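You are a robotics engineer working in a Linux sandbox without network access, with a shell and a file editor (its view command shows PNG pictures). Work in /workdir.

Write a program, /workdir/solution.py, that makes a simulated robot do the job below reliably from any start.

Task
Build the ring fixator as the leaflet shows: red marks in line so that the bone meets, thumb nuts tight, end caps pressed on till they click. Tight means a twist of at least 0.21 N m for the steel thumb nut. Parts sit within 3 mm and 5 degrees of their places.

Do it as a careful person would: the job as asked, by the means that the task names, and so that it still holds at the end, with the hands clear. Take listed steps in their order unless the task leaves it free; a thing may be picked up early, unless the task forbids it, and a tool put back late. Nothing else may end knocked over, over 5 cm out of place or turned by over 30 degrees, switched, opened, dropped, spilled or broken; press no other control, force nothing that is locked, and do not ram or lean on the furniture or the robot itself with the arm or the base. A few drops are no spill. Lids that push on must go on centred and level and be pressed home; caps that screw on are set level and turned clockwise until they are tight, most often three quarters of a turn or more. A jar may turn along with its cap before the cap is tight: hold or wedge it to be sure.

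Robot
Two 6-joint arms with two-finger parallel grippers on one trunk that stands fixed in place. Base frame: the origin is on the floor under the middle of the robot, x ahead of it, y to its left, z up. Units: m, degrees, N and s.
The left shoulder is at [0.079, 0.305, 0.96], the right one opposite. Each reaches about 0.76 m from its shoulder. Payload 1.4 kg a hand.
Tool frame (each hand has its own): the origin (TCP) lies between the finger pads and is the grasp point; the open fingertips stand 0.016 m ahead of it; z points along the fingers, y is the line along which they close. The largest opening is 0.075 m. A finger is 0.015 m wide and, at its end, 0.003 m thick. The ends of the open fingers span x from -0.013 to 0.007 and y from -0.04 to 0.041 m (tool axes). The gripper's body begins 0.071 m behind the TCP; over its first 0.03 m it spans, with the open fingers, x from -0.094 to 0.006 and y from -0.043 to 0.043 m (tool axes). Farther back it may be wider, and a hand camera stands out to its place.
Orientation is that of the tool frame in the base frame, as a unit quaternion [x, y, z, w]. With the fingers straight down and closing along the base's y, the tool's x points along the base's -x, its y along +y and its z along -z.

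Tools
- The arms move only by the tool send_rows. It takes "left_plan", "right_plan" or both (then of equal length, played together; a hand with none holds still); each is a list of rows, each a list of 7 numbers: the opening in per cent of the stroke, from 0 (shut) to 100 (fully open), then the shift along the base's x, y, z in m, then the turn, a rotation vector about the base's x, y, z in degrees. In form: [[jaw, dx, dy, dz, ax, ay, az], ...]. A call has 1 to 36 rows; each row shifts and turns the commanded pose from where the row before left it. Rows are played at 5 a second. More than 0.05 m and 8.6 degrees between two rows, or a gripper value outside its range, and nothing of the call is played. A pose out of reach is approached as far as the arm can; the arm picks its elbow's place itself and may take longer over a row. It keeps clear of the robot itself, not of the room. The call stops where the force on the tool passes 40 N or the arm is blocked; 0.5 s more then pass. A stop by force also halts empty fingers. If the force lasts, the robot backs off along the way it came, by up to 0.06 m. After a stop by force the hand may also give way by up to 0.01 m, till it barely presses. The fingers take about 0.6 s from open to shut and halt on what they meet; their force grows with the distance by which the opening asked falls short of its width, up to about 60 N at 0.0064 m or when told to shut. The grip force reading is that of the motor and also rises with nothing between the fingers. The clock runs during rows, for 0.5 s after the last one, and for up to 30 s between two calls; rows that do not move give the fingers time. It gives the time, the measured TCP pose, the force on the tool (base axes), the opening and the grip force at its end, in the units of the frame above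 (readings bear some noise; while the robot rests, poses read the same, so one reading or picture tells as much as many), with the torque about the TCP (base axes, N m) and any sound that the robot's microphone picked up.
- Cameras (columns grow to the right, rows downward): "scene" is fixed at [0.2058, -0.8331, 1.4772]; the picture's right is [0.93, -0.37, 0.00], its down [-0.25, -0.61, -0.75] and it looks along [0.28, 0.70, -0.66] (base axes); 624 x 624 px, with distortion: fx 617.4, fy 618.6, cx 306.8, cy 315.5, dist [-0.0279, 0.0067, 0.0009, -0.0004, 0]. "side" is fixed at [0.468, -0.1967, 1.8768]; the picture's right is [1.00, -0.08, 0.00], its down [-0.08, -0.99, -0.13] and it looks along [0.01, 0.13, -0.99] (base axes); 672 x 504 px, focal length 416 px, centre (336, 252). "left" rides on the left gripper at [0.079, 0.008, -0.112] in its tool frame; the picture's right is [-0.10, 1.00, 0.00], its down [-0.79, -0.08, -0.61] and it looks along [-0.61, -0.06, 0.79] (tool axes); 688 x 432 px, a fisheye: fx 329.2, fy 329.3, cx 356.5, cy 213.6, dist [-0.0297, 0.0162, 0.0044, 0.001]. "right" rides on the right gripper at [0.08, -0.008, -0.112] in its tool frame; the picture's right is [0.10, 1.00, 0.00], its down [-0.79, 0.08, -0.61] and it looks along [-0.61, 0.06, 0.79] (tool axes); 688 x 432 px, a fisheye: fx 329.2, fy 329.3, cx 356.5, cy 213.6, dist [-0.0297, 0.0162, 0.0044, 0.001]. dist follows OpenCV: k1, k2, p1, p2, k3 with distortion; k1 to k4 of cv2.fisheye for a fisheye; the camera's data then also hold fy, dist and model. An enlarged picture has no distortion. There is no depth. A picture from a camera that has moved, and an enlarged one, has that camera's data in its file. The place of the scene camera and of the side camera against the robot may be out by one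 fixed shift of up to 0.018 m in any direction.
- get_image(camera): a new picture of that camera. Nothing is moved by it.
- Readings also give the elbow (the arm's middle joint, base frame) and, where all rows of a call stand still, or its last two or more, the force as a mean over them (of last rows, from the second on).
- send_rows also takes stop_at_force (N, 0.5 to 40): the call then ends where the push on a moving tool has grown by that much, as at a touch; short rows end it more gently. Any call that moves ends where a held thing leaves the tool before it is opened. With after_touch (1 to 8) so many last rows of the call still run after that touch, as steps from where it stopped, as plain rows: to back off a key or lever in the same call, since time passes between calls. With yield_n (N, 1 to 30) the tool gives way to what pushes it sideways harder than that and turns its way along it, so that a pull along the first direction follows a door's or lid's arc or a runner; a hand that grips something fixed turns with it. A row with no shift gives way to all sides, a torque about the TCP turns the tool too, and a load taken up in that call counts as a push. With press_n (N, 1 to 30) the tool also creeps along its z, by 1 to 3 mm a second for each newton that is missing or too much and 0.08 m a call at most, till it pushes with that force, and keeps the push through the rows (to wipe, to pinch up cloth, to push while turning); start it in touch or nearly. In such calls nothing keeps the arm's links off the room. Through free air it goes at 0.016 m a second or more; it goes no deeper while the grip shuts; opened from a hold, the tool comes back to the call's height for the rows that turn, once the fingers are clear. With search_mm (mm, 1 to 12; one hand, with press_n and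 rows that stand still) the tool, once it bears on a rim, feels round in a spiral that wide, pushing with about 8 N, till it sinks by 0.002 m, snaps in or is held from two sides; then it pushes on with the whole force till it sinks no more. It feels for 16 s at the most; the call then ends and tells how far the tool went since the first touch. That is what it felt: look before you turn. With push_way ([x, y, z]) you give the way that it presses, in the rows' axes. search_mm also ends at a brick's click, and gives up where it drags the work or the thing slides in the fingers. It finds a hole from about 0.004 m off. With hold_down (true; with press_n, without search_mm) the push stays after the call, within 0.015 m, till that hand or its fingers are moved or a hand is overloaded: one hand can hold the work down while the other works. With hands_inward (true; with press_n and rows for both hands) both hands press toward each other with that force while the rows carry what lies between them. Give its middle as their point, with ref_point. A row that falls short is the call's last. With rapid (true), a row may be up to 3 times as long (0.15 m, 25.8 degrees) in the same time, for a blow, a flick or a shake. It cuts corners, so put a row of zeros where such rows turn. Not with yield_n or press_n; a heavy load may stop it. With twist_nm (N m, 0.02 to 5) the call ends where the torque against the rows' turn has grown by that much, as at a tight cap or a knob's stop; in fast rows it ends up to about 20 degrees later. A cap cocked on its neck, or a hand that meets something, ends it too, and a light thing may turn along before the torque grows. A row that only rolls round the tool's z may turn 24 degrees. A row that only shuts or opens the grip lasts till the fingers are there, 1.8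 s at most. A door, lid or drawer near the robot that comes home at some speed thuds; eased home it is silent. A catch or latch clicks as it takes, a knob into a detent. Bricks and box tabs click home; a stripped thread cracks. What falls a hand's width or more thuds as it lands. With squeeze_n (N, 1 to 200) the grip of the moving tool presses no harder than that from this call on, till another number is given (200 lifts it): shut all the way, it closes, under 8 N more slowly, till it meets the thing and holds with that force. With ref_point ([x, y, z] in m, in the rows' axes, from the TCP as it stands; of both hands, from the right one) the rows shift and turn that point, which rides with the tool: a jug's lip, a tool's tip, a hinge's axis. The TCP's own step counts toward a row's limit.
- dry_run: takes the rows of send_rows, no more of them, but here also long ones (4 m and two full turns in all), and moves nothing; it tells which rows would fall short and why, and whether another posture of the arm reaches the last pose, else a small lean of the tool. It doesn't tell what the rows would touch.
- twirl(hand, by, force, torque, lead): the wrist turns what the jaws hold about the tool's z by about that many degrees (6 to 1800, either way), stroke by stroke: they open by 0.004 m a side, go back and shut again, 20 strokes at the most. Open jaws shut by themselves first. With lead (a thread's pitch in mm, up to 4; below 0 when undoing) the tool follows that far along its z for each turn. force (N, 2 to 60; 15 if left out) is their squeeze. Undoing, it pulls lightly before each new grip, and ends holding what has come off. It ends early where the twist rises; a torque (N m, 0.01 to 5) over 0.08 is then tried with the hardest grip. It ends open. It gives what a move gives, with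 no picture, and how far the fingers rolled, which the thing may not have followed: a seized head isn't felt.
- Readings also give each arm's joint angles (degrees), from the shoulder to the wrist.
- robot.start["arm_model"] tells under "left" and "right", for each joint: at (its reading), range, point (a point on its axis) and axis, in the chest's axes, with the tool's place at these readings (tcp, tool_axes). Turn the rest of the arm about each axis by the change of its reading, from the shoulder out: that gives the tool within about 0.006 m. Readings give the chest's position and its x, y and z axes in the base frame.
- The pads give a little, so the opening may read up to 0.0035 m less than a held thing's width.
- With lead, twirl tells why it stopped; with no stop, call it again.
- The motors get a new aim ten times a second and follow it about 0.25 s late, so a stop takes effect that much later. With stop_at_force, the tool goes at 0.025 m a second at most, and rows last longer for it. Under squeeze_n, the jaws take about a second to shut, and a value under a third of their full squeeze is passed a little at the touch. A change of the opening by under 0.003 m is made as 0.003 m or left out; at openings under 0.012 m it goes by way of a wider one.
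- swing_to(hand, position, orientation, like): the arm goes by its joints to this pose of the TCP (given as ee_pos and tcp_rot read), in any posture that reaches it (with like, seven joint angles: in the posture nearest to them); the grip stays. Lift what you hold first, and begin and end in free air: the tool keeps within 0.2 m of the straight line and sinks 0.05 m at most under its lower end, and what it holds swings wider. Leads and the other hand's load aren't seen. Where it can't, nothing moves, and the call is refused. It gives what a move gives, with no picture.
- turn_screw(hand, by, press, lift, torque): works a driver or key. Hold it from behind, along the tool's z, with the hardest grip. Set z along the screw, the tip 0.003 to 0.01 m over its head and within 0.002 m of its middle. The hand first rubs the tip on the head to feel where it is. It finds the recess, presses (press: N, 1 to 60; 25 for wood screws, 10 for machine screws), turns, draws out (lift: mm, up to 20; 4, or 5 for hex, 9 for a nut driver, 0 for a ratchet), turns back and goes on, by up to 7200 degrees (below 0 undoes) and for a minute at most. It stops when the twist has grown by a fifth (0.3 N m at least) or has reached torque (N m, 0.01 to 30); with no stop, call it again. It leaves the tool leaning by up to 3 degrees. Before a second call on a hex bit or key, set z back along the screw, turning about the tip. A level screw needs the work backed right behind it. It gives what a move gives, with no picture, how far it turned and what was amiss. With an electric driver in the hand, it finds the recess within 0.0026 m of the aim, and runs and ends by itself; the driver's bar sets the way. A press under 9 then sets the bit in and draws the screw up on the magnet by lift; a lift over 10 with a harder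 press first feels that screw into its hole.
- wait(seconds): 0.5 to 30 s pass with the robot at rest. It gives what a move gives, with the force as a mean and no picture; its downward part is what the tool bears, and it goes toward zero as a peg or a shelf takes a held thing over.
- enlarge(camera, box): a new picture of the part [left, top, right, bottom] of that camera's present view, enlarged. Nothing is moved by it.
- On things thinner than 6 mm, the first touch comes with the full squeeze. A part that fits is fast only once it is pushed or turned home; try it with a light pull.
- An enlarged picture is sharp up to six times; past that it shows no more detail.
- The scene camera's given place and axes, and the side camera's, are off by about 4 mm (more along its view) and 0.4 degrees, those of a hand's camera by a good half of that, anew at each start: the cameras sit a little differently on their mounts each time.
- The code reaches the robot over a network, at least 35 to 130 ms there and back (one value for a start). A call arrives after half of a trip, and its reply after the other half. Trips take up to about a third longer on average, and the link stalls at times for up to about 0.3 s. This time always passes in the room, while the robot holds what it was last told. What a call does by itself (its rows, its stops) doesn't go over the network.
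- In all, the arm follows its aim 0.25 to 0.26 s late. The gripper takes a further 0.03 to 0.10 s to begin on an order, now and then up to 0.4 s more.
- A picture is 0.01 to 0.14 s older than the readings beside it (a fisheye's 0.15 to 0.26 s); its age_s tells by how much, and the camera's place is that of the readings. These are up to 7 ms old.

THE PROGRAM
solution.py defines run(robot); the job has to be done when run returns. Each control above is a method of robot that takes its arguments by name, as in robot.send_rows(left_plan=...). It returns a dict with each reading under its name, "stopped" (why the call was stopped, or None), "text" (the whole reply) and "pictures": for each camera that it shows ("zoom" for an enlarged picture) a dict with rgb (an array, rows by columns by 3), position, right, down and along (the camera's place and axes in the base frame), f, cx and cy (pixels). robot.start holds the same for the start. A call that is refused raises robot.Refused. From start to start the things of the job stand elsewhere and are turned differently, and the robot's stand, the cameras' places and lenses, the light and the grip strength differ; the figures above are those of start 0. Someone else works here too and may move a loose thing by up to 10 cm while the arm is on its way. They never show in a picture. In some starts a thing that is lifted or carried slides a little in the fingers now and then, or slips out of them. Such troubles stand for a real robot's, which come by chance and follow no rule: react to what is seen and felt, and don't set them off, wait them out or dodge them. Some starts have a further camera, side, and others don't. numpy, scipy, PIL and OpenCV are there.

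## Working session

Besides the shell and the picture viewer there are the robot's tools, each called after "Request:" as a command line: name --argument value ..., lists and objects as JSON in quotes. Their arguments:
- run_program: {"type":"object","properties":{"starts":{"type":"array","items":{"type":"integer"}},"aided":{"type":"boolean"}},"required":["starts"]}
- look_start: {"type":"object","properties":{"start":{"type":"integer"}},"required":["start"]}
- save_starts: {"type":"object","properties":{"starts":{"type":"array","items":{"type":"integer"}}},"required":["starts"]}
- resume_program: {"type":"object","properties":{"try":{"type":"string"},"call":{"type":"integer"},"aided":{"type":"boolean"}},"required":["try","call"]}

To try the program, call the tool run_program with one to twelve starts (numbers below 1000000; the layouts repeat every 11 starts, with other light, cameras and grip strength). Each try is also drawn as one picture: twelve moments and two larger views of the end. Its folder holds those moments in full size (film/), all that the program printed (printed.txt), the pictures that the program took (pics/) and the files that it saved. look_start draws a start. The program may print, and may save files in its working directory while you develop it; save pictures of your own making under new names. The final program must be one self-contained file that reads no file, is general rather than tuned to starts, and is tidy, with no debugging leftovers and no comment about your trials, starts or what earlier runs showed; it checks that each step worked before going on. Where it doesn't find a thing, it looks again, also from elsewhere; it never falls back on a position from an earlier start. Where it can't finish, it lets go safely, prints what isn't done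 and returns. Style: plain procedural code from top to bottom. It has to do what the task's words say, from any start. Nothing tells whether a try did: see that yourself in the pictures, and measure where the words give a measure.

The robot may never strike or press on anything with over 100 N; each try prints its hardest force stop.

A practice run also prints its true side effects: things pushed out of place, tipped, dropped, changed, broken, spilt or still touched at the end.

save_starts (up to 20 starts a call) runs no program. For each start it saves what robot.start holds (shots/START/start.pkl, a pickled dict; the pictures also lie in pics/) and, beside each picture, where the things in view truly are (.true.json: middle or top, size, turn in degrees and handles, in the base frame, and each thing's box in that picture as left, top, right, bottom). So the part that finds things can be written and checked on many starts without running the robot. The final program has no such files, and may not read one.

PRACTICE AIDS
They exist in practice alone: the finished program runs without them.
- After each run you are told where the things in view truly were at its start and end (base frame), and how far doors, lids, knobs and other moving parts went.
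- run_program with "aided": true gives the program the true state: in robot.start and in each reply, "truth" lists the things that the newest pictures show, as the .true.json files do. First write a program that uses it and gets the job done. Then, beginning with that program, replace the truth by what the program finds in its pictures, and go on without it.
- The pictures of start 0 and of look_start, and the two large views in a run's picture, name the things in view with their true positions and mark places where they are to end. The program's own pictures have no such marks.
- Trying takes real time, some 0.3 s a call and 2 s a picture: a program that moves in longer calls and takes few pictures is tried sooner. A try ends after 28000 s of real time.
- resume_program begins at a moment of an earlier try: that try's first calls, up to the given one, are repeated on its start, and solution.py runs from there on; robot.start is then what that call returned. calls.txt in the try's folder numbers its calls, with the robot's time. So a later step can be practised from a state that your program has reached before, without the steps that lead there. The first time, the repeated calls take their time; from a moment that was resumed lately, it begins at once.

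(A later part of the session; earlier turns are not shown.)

View /workdir/tmp/m.png

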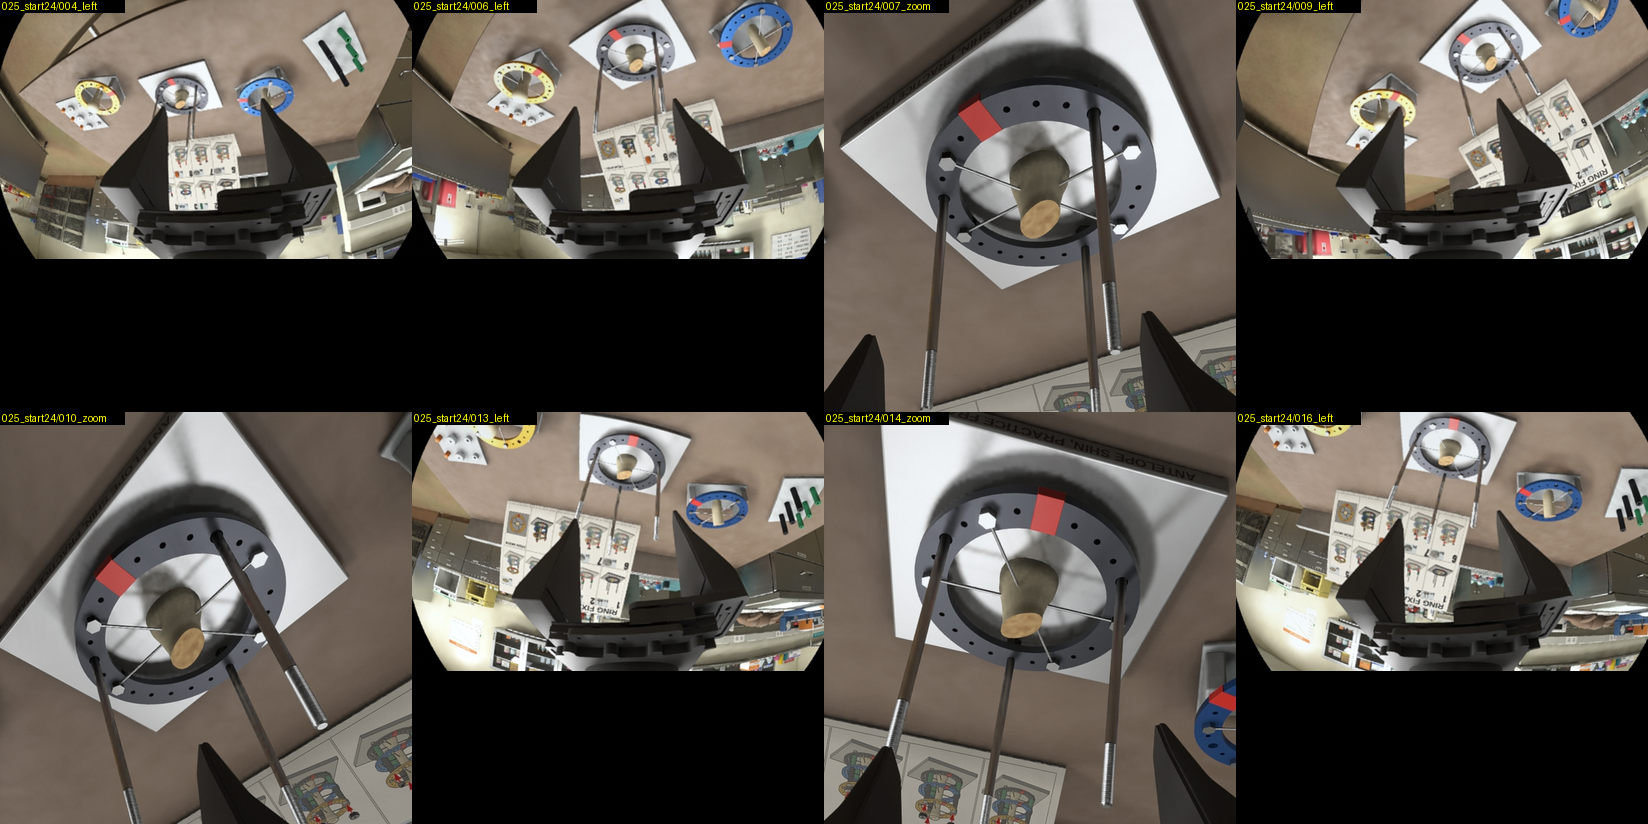

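```bash
cd /workdir; ls; ls src runs; wc -l src/*; cat src/00_head* src/10_geom* src/20_kin*
```

```text
all.py
build.py
cam.py
d.py
dbg.py
dev.py
dims.py
e1.py
e10.py
e11.py
e12.py
e13.py
e14.py
e15.py
e16.py
e17.py
e2.py
e3.py
e4.py
e5.py
e6.py
e7.py
e8.py
e9.py
kin.py
models.py
mont.py
old
pics
runs
shots
solution.py
src
start0
t1.py
t10.py
t11.py
t12.py
t13.py
t14.py
t15.py
t16.py
t17.py
t18.py
t19.py
t2.py
t20.py
t21.py
t22.py
t23.py
t24.py
t25.py
t26.py
t27.py
t28.py
t29.py
t3.py
t30.py
t31.py
t32.py
t33.py
t34.py
t4.py
t5.py
t6.py
t7.py
t8.py
t9.py
tmp
vis.py
xlib.py
xp.py
runs:
002_start0
003_start0
004_start0
005_start14
005_start3
005_start9
006_start3
007_start10
007_start2
007_start3
007_start4
007_start7
007_start8
008_start3
008_start7
009_start15
009_start3
009_start7
010_start15
010_start16
011_start7
012_start7
013_start7
014_start7
015_start7
016_start7
017_start7
018_start7
019_start7
020_start7
021_start7
022_start7
023_start7
024_start22
024_start23
024_start24
024_start25
024_start26
024_start27
024_start28
024_start29
024_start30
024_start31
024_start32
025_start22
025_start23
025_start24
025_start26
025_start28
025_start32

src:
00_head.py
10_geom.py
20_kin.py
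30_cam.py
40_move.py
50_plan.py
55_models.py
60_vis.py
65_find.py
70_handle.py
   57 src/00_head.py
   76 src/10_geom.py
  114 src/20_kin.py
   84 src/30_cam.py
  114 src/40_move.py
  120 src/50_plan.py
  106 src/55_models.py
  101 src/60_vis.py
  125 src/65_find.py
  189 src/70_handle.py
 1086 total
"""Builds the ring fixator: spacers, rings, collars, thumb nuts and end caps, in the leaflet's order."""
import itertools

import cv2
import numpy as np
from scipy.optimize import least_squares
from scipy.spatial import ConvexHull
from scipy.spatial.transform import Rotation

DEG = np.pi / 180
UP = np.array([0.0, 0.0, 1.0])

# The arms' build (m, radians).
SHOULDER_OUT, UPPER_ARM, FOREARM, WRIST_LINK = 0.0203, 0.264, 0.252, 0.074
ELBOW_STRAIGHT = 13.65 * DEG
WRIST_TO_TCP = np.array([0.044, 0.0, 0.1664])
JOINT_RANGE = np.array([[-140, -85, 22, -87, -87, -117], [140, 115, 172, 87, 87, 117]]) * DEG
STIFFNESS = np.array([80.0, 80, 80, 10, 10, 10])
TRIM_LIMIT = np.array([0.6, 1.2, 1.5, 2.5, 1.5, 1.5]) * DEG
STROKE = OPEN = 0.075
GRIP_POINT = np.array([0.0, 0.0, 0.009])
# The arm's column and the beam under it, from the shoulder; balls (middle and radius) round the camera, gripper and wrist.
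COLUMN_R, BEAM_FRONT, BEAM_TOP = 0.085, 0.12, -0.085
HAND_BALLS = np.array([[0.088, 0, -0.123, 0.03], [-0.07, 0.04, -0.07, 0.03], [-0.07, -0.04, -0.07, 0.03], [-0.044, 0, -0.17, 0.04]])
# Cuts through a finger: z, x of its slanted edge and thickness, in the tool's axes.
FINGER_CUTS = ((0.016, -0.007, 0.0025), (0.0, -0.0205, 0.005), (-0.012, -0.031, 0.007), (-0.024, -0.041, 0.0125),
               (-0.035, -0.05, 0.017), (-0.045, -0.067, 0.021), (-0.058, -0.095, 0.028))
# What is to be expected of the readings' errors: joint offsets, joint give per N m, the arm's footing, the camera's, and
# the slack in the first joint.
ERROR_MEAN = np.r_[np.zeros(6), np.array([0, 0.03, 0.11, 0.25, 0.3, 0.25]) * DEG, np.zeros(12), 0.11 * DEG]
ERROR_SPREAD = np.r_[np.array([0.5, 0.5, 0.6, 2.5, 1.5, 2.5]) * DEG, np.array([0.01, 0.04, 0.06, 0.15, 0.3, 0.3]) * DEG,
                     np.full(3, 0.01), np.full(3, 0.003), np.full(3, 0.0025), np.full(3, 0.0045), 0.04 * DEG]

# The fixator. Its own axes: origin under the middle of the base plate, the red mark toward -x.
TABLE_GUESS = 0.74
ROD_TOP, ROD_R, THREAD_Z, BASE_RING_Z, RING_T, TRAY_T = 0.173, 0.00295, 0.1395, 0.028, 0.006, 0.008
TOOTH = 15 * DEG
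RODS = np.array([[0.06, 0, 0], [-0.03, 0.05196, 0], [-0.03, -0.05196, 0]])
# Parts in the leaflet's order. A part's origin is under its middle, a ring's under the middle of its plate.
# seat: the origin's height on the fixator; grip: height and width at which it is held; hang: how far it reaches below its origin.
PARTS = {
    'short spacer': dict(r=0.008, height=0.040, seat=0.028, grip=0.032, width=0.016, hang=0, care=60),
    'blue ring': dict(r=0.07, height=0.035, seat=0.068, grip=0.027, width=0.024, hang=0.028, care=400, weight=0.9, bolts=(30, 90, 210, 270)),
    'long spacer': dict(r=0.008, height=0.055, seat=0.074, grip=0.047, width=0.016, hang=0, care=60),
    'gold ring': dict(r=0.07, height=0.041, seat=0.129, grip=0.028, width=0.036, hang=0.033, care=400, weight=1.0, bolts=(90, 150, 270, 330)),
    'collar': dict(r=0.0085, height=0.009, seat=0.135, grip=0.0105, width=0.017, hang=0, care=100),
    'thumb nut': dict(r=0.014, height=0.015, seat=0.144, grip=0.013, width=0.028, hang=0, care=1e5),
    'end cap': dict(r=0.007, height=0.016, seat=0.163, grip=0.0135, width=0.014, hang=0, care=1e5),
}
# Looks at the base: heading off the arm's own, steepness, distance, angle below the fingers, roll (degrees and m).
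CALIBRATION_VIEWS = ((0, 52, 0.33, 14, 0), (30, 48, 0.28, 12, 25), (55, 45, 0.27, 16, -15), (25, 28, 0.31, 20, -20),
                     (0, 22, 0.33, 20, 0), (-25, 28, 0.31, 20, 20), (-55, 45, 0.27, 16, 15), (-30, 48, 0.28, 12, -25),
                     (0, 62, 0.29, 10, 0), (0, 35, 0.42, 14, 0))


class Unfinished(Exception):
    """The job cannot go on."""


# ---------------------------------------------------------------- geometry

def rotv(v):
    return cv2.Rodrigues(np.asarray(v, float))[0]


def logr(R):
    return Rotation.from_matrix(R).as_rotvec()


def unit(v):
    return np.asarray(v, float) / np.linalg.norm(v)


def pose(R, p):
    T = np.eye(4)
    T[:3, :3], T[:3, 3] = R, p
    return T


def upright(p, yaw=0.0):
    return pose(rotv([0, 0, yaw]), p)


def twist(x):
    return pose(rotv(x[3:]), x[:3])


def untwist(T):
    return np.r_[T[:3, 3], logr(T[:3, :3])]


def inv(T):
    return pose(T[:3, :3].T, -T[:3, :3].T @ T[:3, 3])


def apply(T, X):
    return np.asarray(X, float) @ T[:3, :3].T + T[:3, 3]


def shifted(T, d):
    return pose(T[:3, :3], T[:3, 3] + d)


def yaw_of(T):
    return np.arctan2(T[1, 0], T[0, 0])


def wrap(a):
    return (a + np.pi) % (2 * np.pi) - np.pi


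def polar(r, a, z=0.0):
    return np.stack(np.broadcast_arrays(r * np.cos(a), r * np.sin(a), z), -1)


def turns(axis, a):
    """Rotation matrices about one of the three axes, for an angle or an array of angles."""
    a = np.asarray(a, float)
    R = np.zeros(a.shape + (3, 3))
    i, j = (axis + 1) % 3, (axis + 2) % 3
    R[..., axis, axis] = 1
    R[..., i, i] = R[..., j, j] = np.cos(a)
    R[..., j, i] = np.sin(a)
    R[..., i, j] = -np.sin(a)
    return R


def grip_pose(p, heading, tilt):
    """The tool's pose with its pads' grip point at p, the fingers swung by tilt from straight down toward heading."""
    R = turns(2, heading) @ turns(1, np.pi - tilt)
    T = np.zeros(R.shape[:-2] + (4, 4))
    T[..., :3, :3], T[..., :3, 3], T[..., 3, 3] = R, p - R @ GRIP_POINT, 1
    return T


# ---------------------------------------------------------------- the arms
# Joints are counted alike for both arms: heading, shoulder, elbow, wrist pitch, wrist yaw, roll.

def chain(arm, q):
    """The tool's pose for the joint angles q, with a point on each joint's axis and those axes."""
    H = turns(2, q[0])
    pitches = (q[1], q[1] + q[2] - ELBOW_STRAIGHT, q[1] + q[2] + q[3])
    points = [arm['root'], arm['root'] + H[:, 0] * SHOULDER_OUT]
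    for length, pitch in zip((UPPER_ARM, FOREARM, WRIST_LINK), pitches):
        points.append(points[-1] + H @ [length * np.sin(pitch), 0, length * np.cos(pitch)])
    W = H @ turns(1, pitches[2])
    R = W @ turns(0, q[4]) @ turns(2, q[5])
    axes = [UP, H[:, 1], H[:, 1], H[:, 1], W[:, 0], R[:, 2]]
    return pose(R, points[-1] + R @ WRIST_TO_TCP), np.array(points + points[-1:]), np.array(axes)


def fk(arm, q):
    return chain(arm, q)[0]


def ik(arm, T):
    """Joint angles for one pose or an array of poses; beyond reach the elbow comes out straight."""
    R = T[..., :3, :3]
    wrist = T[..., :3, 3] - R @ WRIST_TO_TCP - arm['root']
    heading = np.arctan2(wrist[..., 1], wrist[..., 0])
    R = turns(2, -heading) @ R
    pitch = np.arctan2(R[..., 0, 2], R[..., 2, 2]) % (2 * np.pi)
    out = np.hypot(wrist[..., 0], wrist[..., 1]) - SHOULDER_OUT - WRIST_LINK * np.sin(pitch)
    up = wrist[..., 2] - WRIST_LINK * np.cos(pitch)
    bend = np.arccos(np.clip((out ** 2 + up ** 2 - UPPER_ARM ** 2 - FOREARM ** 2) / (2 * UPPER_ARM * FOREARM), -1, 1))
    shoulder = np.arctan2(out, up) - np.arctan2(FOREARM * np.sin(bend), UPPER_ARM + FOREARM * np.cos(bend))
    elbow = bend + ELBOW_STRAIGHT
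    return np.stack([heading, shoulder, elbow, pitch - shoulder - elbow, -np.arcsin(np.clip(R[..., 1, 2], -1, 1)),
                     np.arctan2(R[..., 1, 0], R[..., 1, 1])], -1)


def leeway(arm, T):
    """How far (radians) the arm stays from its joints' limits and from the robot's body at these true poses."""
    q = ik(arm, T)
    q = q - arm['errors'][:6] * (q[..., 2:3] > ELBOW_STRAIGHT + 1e-6)
    X = HAND_BALLS[:, :3] @ np.swapaxes(T[..., :3, :3], -1, -2) + T[..., None, :3, 3] - arm['root']
    room = np.minimum(np.hypot(X[..., 0], X[..., 1]) - COLUMN_R, np.maximum(X[..., 0] - BEAM_FRONT, X[..., 2] - BEAM_TOP)) - HAND_BALLS[:, 3]
    return np.minimum(np.minimum(q - JOINT_RANGE[0], JOINT_RANGE[1] - q).min(-1), 5 * room.min(-1))


def gravity(arm, q):
    """A rough measure (N m) of the weight that each joint bears."""
    T, points, axes = chain(arm, q)
    masses = ((points[1] + points[2]) / 2, 1.2, 1), ((points[2] + points[3]) / 2, 0.9, 2), (points[3], 0.4, 2), \
        (points[4], 0.4, 3), (apply(T, [-0.035, 0, -0.09]), 0.7, 5)
    load = np.zeros(6)
    for p, mass, last in masses:
        d = p - points[:last + 1]
        load[:last + 1] += 9.81 * mass * (axes[:last + 1, 1] * d[:, 0] - axes[:last + 1, 0] * d[:, 1])
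    return load


def true_pose(arm, read):
    """Where the tool truly is when it reads so."""
    x, q = arm['errors'], ik(arm, read)
    q = q + x[:6] + x[6:12] * gravity(arm, q)
    q[0] += x[24] * arm['slack']
    return upright(arm['root']) @ twist(x[12:18]) @ upright(-arm['root']) @ fk(arm, q)


def read_for(arm, T):
    """The reading at which the tool truly is at T."""
    read, want = T, ik(arm, T)
    for _ in range(4):
        read = fk(arm, ik(arm, read) + want - ik(arm, true_pose(arm, read)))
    return read


def mount(arm):
    """The hand camera's pose in the tool's axes."""
    return arm['mount'] @ twist(arm['errors'][18:24])


def tool(arm):
    return true_pose(arm, arm['read'])


def follow_slack(arm, read):
    """The first joint trails its motor: slack goes from -1 to 1 as the motor turns the other way."""
    heading = ik(arm, read)[0]
    arm['slack'] = np.clip(arm['slack'] - (heading - arm['heading']) / arm['errors'][24], -1, 1)
    arm['heading'] = heading


def take_readings(job, reply):
    for hand, arm in job['arms'].items():
        arm['read'] = pose(Rotation.from_quat(reply[hand + '_tcp_rot']).as_matrix(), reply[hand + '_ee_pos'])
        follow_slack(arm, arm['read'])
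        arm['opening'] = reply[hand + '_opening']
        arm['force'] = np.array(reply[hand + '_force'])
        arm['torque'] = np.array(reply[hand + '_torque'])
    return reply


def new_job(robot):
    start = robot.start
    job = dict(robot=robot, arms={}, things=[], stands=[], base=None, table=TABLE_GUESS)
    for hand, side in (('left', 1), ('right', -1)):
        points = np.array(start['arm_model'][hand]['point']) @ start['chest axes'] + start['chest position']
        job['arms'][hand] = dict(hand=hand, side=side, root=np.r_[points[0, :2], points[1, 2]], jaw=OPEN, held=None,
                                 errors=ERROR_MEAN.copy(), trim=np.zeros(6), weight=0.0, load_depth=0.0, doubt=0.035, slack=0.0, heading=0.0,
                                 lens=start['pictures'][hand])
    take_readings(job, start)
    for arm in job['arms'].values():
        arm['aim'] = arm['read']
        arm['mount'] = inv(arm['read']) @ camera_pose(arm['lens'])
    return job
```

```bash
cd /workdir; cat src/30_cam* src/40_move* src/50_plan*
```

```text
# ---------------------------------------------------------------- cameras

def camera_pose(pic):
    u, _, v = np.linalg.svd(np.array([pic['right'], pic['down'], pic['along']], float).T)
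    return pose(u @ v, pic['position'])


def to_pixels(pic, X):
    """X: points in the camera's axes."""
    x, y, z = X[..., 0], X[..., 1], X[..., 2]
    if pic.get('model') == 'fisheye':
        k = pic['dist']
        r = np.hypot(x, y) + 1e-12
        t = np.minimum(np.arctan2(r, z), 1.5)
        t2 = t * t
        s = t * (1 + t2 * (k[0] + t2 * (k[1] + t2 * (k[2] + t2 * k[3])))) / r
    else:
        s = 1 / np.maximum(z, 1e-3)
    return np.stack([pic['cx'] + pic['f'] * x * s, pic['cy'] + pic.get('fy', pic['f']) * y * s], -1)


def project(pic, X):
    return to_pixels(pic, apply(inv(pic['pose']), X))


def inside(pic, uv, margin=2):
    height, width = pic['rgb'].shape[:2]
    return (uv[..., 0] > margin) & (uv[..., 1] > margin) & (uv[..., 0] < width - 1 - margin) & (uv[..., 1] < height - 1 - margin)


def sample(image, uv, border=cv2.BORDER_REPLICATE):
    flat = np.asarray(uv, np.float32).reshape(-1, 1, 2)
    values = [cv2.remap(image, flat[i:i + 30000], None, cv2.INTER_LINEAR, borderMode=border) for i in range(0, len(flat), 30000)]
    return np.concatenate(values).reshape(uv.shape[:-1] + image.shape[2:])


def gripper_blocks(opening):
    """The fingers, body, motor and camera as convex blocks: their corners in the tool's axes."""
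    blocks = []
    for side in (-1, 1):
        cuts = [[[x, side * (opening / 2 + y), z] for x in (back, 0.006) for y in (0, thick)] for z, back, thick in FINGER_CUTS]
        blocks += [a + b for a, b in zip(cuts, cuts[1:])]
    wide = max(0.043, opening / 2 + 0.028)
    blocks.append([[x, y, z] for x in (-0.095, 0.008) for y in (-wide, wide) for z in (-0.058, -0.08)])
    blocks.append([polar(0.03, a, z) - [WRIST_TO_TCP[0], 0, 0] for a in np.arange(12) * np.pi / 6 for z in (-0.08, -0.21)])
    return [np.array(b) for b in blocks]


def cover(pic, blocks):
    """Marks the blocks (corners in the base frame) as parts of the picture that show nothing of use."""
    for block in blocks:
        X = apply(inv(pic['pose']), block)
        X = X[X[:, 2] > 0.01]
        if len(X) > 2:
            between = (X[:, None] + X[None]).reshape(-1, 3) / 2
            cv2.fillConvexPoly(pic['covered'], cv2.convexHull(np.clip(to_pixels(pic, between), -9000, 9000).astype(np.int32)), 1)


def prepare(job, arm, pic):
    """Adds the camera's true pose, a smoothed copy and the part that grippers hide."""
    pic = dict(pic, read=camera_pose(pic) @ inv(arm['mount']))
    pic['tool'] = true_pose(arm, pic['read'])
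    pic['pose'] = pic['tool'] @ mount(arm)
    pic['soft'] = cv2.GaussianBlur(np.sqrt(pic['rgb'].astype(np.float32) / 255 + 0.02), (0, 0), 0.8)
    pic['covered'] = np.zeros(pic['rgb'].shape[:2], np.uint8)
    cover(pic, [apply(pic['tool'], b) for b in gripper_blocks(arm['opening'])[:-1]])
    grow = 2 * int(pic['f'] * arm['doubt']) + 1
    pic['covered'] = cv2.dilate(pic['covered'], cv2.getStructuringElement(cv2.MORPH_ELLIPSE, (grow, grow)))
    return pic


def photo(job, arm, X=None, spare=12):
    """A picture from the hand's camera: all of its view, or enlarged to the points X."""
    if X is None:
        return prepare(job, arm, job['robot'].get_image(camera=arm['hand'])['pictures'][arm['hand']])
    height, width = arm['lens']['rgb'].shape[:2]
    uv = to_pixels(arm['lens'], apply(inv(tool(arm) @ mount(arm)), X)).reshape(-1, 2)
    uv = np.clip(uv, 0, [width, height])
    half = int(np.clip(np.ptp(uv, axis=0).max() / 2 + spare, 58, height / 2))
    u, v = np.clip((uv.min(0) + uv.max(0)) / 2, half, [width - half, height - half]).astype(int).tolist()
    reply = job['robot'].enlarge(camera=arm['hand'], box=[u - half, v - half, u + half, v + half])
    return prepare(job, arm, reply['pictures']['zoom'])


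# ---------------------------------------------------------------- moving

def play(job, arm, poses, **options):
    """Sends the hand through these poses (as they are to read), one to a row."""
    rows, last = [], arm['aim']
    for T in poses:
        turn = logr(T[:3, :3] @ last[:3, :3].T) / DEG
        rows.append(np.r_[np.clip(100 * arm['jaw'] / STROKE, 0, 100), T[:3, 3] - last[:3, 3], turn].tolist())
        last = T
    lag = arm['read'][:3, 3] - arm['aim'][:3, 3]
    for T in poses[:-1]:
        if np.linalg.norm(T[:3, 3] - last[:3, 3]) > 0.008:
            follow_slack(arm, shifted(T, lag))
    for i in range(0, len(rows), 36):
        reply = take_readings(job, job['robot'].send_rows(**{arm['hand'] + '_plan': rows[i:i + 36]}, **options))
        if reply['stopped'] or any('out of reach' in key for key in reply):
            arm['aim'] = arm['read']
            return dict(reply, stopped=reply['stopped'] or 'out of reach')
    arm['aim'] = last
    return reply


def between(A, B, k):
    return pose(rotv(k * logr(B[:3, :3] @ A[:3, :3].T)) @ A[:3, :3], A[:3, 3] + k * (B[:3, 3] - A[:3, 3]))


def paced(path, step):
    """The path cut into rows of at most that length, gentler at both ends."""
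    gaps = [max(np.linalg.norm(B[:3, 3] - A[:3, 3]) / step, np.linalg.norm(logr(B[:3, :3] @ A[:3, :3].T)) / (7.5 * DEG), 1e-6)
            for A, B in zip(path, path[1:])]
    along = np.r_[0, np.cumsum(gaps)]
    sizes = np.ones(1) if along[-1] < 0.5 else np.r_[0.5, np.ones(int(np.ceil(max(along[-1] - 1, 0)))), 0.5]
    marks = np.interp(np.cumsum(sizes) / sizes.sum() * along[-1], along, np.arange(len(path)))
    return [between(path[i], path[i + 1], m - i) for m in marks for i in [min(int(m), len(path) - 2)]]


def command(arm, T, force=np.zeros(3), torque=np.zeros(3)):
    """What to ask for, so that the tool comes to the true pose T, or, held up there, pushes its load with that force and torque."""
    q = ik(arm, read_for(arm, T))
    read, points, axes = chain(arm, q)
    point = apply(read, GRIP_POINT if arm['held'] is None else arm['held'][:3, 3])
    return fk(arm, q + arm['trim'] + (np.cross(axes, point - points) @ (force + arm['weight'] * UP) + axes @ torque) / STIFFNESS)


def glide(job, arm, T, step=0.02, rest=1, **options):
    """Moves the tool straight to the true pose T."""
    goal = command(arm, T)
    return play(job, arm, paced([arm['aim'], goal], step) + [goal] * rest, **options)


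def approach(job, arm, T):
    """Comes down to the true pose T, always from the same side, so that the joints' play and friction come out alike each time."""
    aside = np.cross(UP, unit((T[:3, 3] - arm['root']) * [1, 1, 0])) * arm['side']
    goal = command(dict(arm, slack=arm['side']), T)
    steps = [shifted(goal, s * aside + z * UP) for s, z in ((0.0035, 0.008), (0.002, 0.006), (0.0007, 0.004), (0, 0.002), (0, 0))]
    return play(job, arm, paced([arm['aim'], steps[0]], 0.012) + steps)


def settle(job, arm, T, across=0.0007, along=0.001, tries=4):
    """Approaches T, and trims the command until the tool rests there, within these bounds sideways and in height."""
    point = GRIP_POINT if arm['held'] is None else arm['held'][:3, 3]
    for _ in range(tries):
        approach(job, arm, T)
        off = apply(T, point) - apply(tool(arm), point)
        if np.hypot(*off[:2]) < across and abs(off[2]) < along:
            return True
        arm['trim'] = np.clip(arm['trim'] + 0.8 * (ik(arm, T) - ik(arm, tool(arm))), -TRIM_LIMIT, TRIM_LIMIT)
    return False


def set_jaw(job, arm, width, rows=3, **options):
    arm['jaw'] = width
    return play(job, arm, [arm['aim']] * rows, **options)


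def reachable(arm, T):
    """The commanded pose T, drawn in as far as the arm needs."""
    inward = unit((arm['root'] - T[:3, 3]) * [1, 1, 0])
    for _ in range(80):
        q = ik(arm, T)
        if q[2] > JOINT_RANGE[0, 2] + 3 * DEG and q[3] < JOINT_RANGE[1, 3]:
            break
        T = shifted(T, 0.002 * inward)
    return fk(arm, np.clip(q, *JOINT_RANGE))


def headroom(job, arm, T):
    """How far the tool has to rise from T for the hand and its load to pass over the rods."""
    lowest = min(apply(T, np.vstack(gripper_blocks(OPEN) + CAMERA_BLOCKS))[:, 2].min(), T[2, 3] - arm['load_depth'])
    return max(0, job['table'] + ROD_TOP + 0.022 - lowest)


def travel(job, arm, T, rest=1):
    """Takes the tool up, across and down to the true pose T."""
    goal = reachable(arm, command(arm, T))
    up, down = ([reachable(arm, shifted(P, UP * z)) for z in np.linspace(0, headroom(job, arm, true_pose(arm, P)), 7)]
                for P in (arm['aim'], goal))
    qa, qb = ik(arm, up[-1]), ik(arm, down[-1])
    across = []
    for k in np.linspace(0, 1, 25):
        P = fk(arm, qa + k * (qb - qa))
        across.append(reachable(arm, shifted(P, UP * max(0, (1 - k) * up[-1][2, 3] + k * down[-1][2, 3] - P[2, 3]))))
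    reply = play(job, arm, paced([arm['aim']] + up[1:] + across + down[::-1], 0.035) + [goal] * rest)
    if reply['stopped']:
        raise Unfinished('the %s arm was stopped on its way (%s)' % (arm['hand'], reply['stopped']))


def park(job, arm):
    heading = arm['side'] * 70 * DEG
    T = grip_pose(arm['root'] + polar(0.3, heading, 0.03), heading, 15 * DEG)
    if np.linalg.norm(tool(arm)[:3, 3] - T[:3, 3]) > 0.05:
        travel(job, arm, T, rest=0)


# ---------------------------------------------------------------- room for the hand

CAMERA_BLOCKS = [np.array([[0.088, y, -0.123] + rotv([0, -37 * DEG, 0]) @ [x, 0, z]
                           for x in (-0.013, 0.013) for y in (-0.021, 0.021) for z in (-0.014, 0.014)]),
                 np.array([[x, y + s * x / 10, z] for x in (-0.016, 0.088) for y, s in ((-0.006, -1), (0.006, 1)) for z in (-0.11, -0.128)])]
CELL, MAP_ORIGIN, MAP_SHAPE = 0.002, np.array([-0.25, -0.1]), (160, 101)
HEADINGS = np.arange(-150, 151, 3) * DEG
TILTS = np.arange(15, 56, 5) * DEG
GAPE, EASE = 0.014, 0.007
UNDERSIDES = {}


def underside(tilt, opening):
    """A map of how high the hand's underside is over its grip point, with a margin all round; heading along the first axis."""
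    key = round(tilt, 3), round(opening, 3)
    if key not in UNDERSIDES:
        cells = MAP_ORIGIN + CELL * np.indices(MAP_SHAPE).reshape(2, -1).T
        heights = np.ones(len(cells))
        for block in gripper_blocks(opening) + CAMERA_BLOCKS:
            planes = ConvexHull(apply(grip_pose(np.zeros(3), 0.0, tilt + 1e-3) @ twist([0, 0, 0, 1e-3, 0, 0]), block)).equations
            z = -(cells @ planes[:, :2].T + planes[:, 3] - 0.001) / np.where(np.abs(planes[:, 2]) < 1e-9, 1e-9, planes[:, 2])
            low, high = z[:, planes[:, 2] <= -1e-9].max(1), z[:, planes[:, 2] > -1e-9].min(1)
            heights = np.where(low <= high, np.minimum(heights, low), heights)
        heights = cv2.erode(heights.reshape(MAP_SHAPE), cv2.getStructuringElement(cv2.MORPH_ELLIPSE, (3, 3)))
        UNDERSIDES[key] = np.pad(heights[1:-1, 1:-1] - 0.002, 1, constant_values=1)
    return UNDERSIDES[key]


def disc(centre, r, top, r_in=0.0):
    """Points that cover the top of a disc or ring."""
    radii = np.linspace(r_in, r, int((r - r_in) / 0.007) + 2)
    return np.vstack([polar(s, np.linspace(0, 2 * np.pi, int(s * 1400) + 2), top) for s in radii]) + centre


def tops(thing):
    kind, p = thing['kind'], thing['pose'][:3, 3]
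    part = PARTS[kind]
    if 'ring' in kind:
        bolts = apply(thing['pose'], polar(0.06, np.array(part['bolts']) * DEG))
        return np.vstack([disc(p, 0.07, RING_T, 0.05), disc(p, part['width'] / 2, part['height'])] + [disc(b, 0.005, 0.0115) for b in bolts])
    return disc(p, part['r'], part['height'])


def obstacles(job, but=None):
    """Points on the tops of everything that stands on the table."""
    base = job['base']
    points = [disc(p, ROD_R, ROD_TOP) for p in apply(base, RODS)] + [disc(base[:3, 3], 0.071, BASE_RING_Z + 0.006, 0.05)]
    points += [tops(thing) for thing in job['things'] if thing is not but]
    points += [disc(p, 0.075, 0, 0.045) for p in job['stands']]
    return np.vstack(points)


def lowest_grip(job, p, headings, tilt, opening, points):
    """For each heading, how low the grip point may come over the place p."""
    d = points[np.hypot(*(points - p)[:, :2].T) < 0.26] - np.r_[p[:2], 0]
    d = np.vstack([d, [0, 0, -9]])
    c, s = np.cos(headings)[:, None], np.sin(headings)[:, None]
    i = np.clip(np.rint((c * d[:, 0] + s * d[:, 1] - MAP_ORIGIN[0]) / CELL).astype(int), 0, MAP_SHAPE[0] - 1)
    j = np.clip(np.rint((c * d[:, 1] - s * d[:, 0] - MAP_ORIGIN[1]) / CELL).astype(int), 0, MAP_SHAPE[1] - 1)
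    under = underside(tilt, opening)
    return np.maximum((d[:, 2] - under[i, j]).max(1), job['table'] + TRAY_T - under[:90].min())


def reach(arm, p, headings, tilt, rise):
    """The arm's least leeway on the way from p up by rise, for each heading."""
    return np.minimum(leeway(arm, grip_pose(p, headings, tilt)), leeway(arm, grip_pose(p + UP * rise, headings, tilt)))


def seat_of(job, kind, rod):
    """The pose in which a part is to end; rings have no rod of their own."""
    return job['base'] @ upright((0 if rod is None else RODS[rod]) + UP * PARTS[kind]['seat'])


def strain(leeways):
    return np.where(leeways > 0, 2 * np.maximum(15 - leeways / DEG, 0) - 0.03 * np.minimum(leeways / DEG, 40), np.inf)


def cramped(free):
    """A cost for headings that lie next to blocked ones."""
    return sum(1.0 - np.minimum(np.roll(free, k), np.roll(free, -k)) for k in (1, 2, 3))


def picking_costs(job, arm, thing, tilt, points):
    part = PARTS[thing['kind']]
    p = apply(thing['pose'], UP * part['grip'])
    free = lowest_grip(job, p, HEADINGS, tilt, part['width'] + GAPE, points) <= p[2]
    return np.where(free, strain(reach(arm, p, HEADINGS, tilt, 0.04)) + cramped(free), np.inf)


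def placing_costs(job, arm, kind, rod, tilt, points):
    """For each heading: its cost, and how far above its seat the part has to be let go."""
    part = PARTS[kind]
    p = apply(seat_of(job, kind, rod), UP * part['grip'])
    drops = np.maximum(lowest_grip(job, p, HEADINGS, tilt, part['width'] + EASE, points) - p[2], 0)
    travel_on_rod = ROD_TOP - part['seat']
    costs = strain(reach(arm, p, HEADINGS, tilt, travel_on_rod + 0.015)) + part['care'] * drops + cramped(drops < drops.min() + 0.01)
    return np.where(drops < max(travel_on_rod - 0.02, 1e-4), costs, np.inf), drops


def choose(job, things, rod):
    """The easiest way to bring one of these things to its place with one hand, or None."""
    best = dict(cost=np.inf)
    for thing in things:
        points = obstacles(job, thing)
        for tilt in TILTS:
            for arm in job['arms'].values():
                picks = picking_costs(job, arm, thing, tilt, points)
                places, drops = placing_costs(job, arm, thing['kind'], rod, tilt, points)
                if rod is None:
                    turn = wrap(yaw_of(thing['pose']) - yaw_of(job['base']))
                    picks = np.nan_to_num(np.interp(HEADINGS + turn, HEADINGS, picks), nan=np.inf, posinf=np.inf)
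                    i = j = np.argmin(picks + places)
                else:
                    i, j, turn = picks.argmin(), places.argmin(), 0
                cost = picks[i] + places[j] + 0.15 * abs(tilt / DEG - 35)
                if cost < best['cost']:
                    best = dict(cost=cost, thing=thing, arm=arm, tilt=tilt, pick=HEADINGS[i] + turn, place=HEADINGS[j], drop=drops[j])
    return best if best['cost'] < np.inf else None
```

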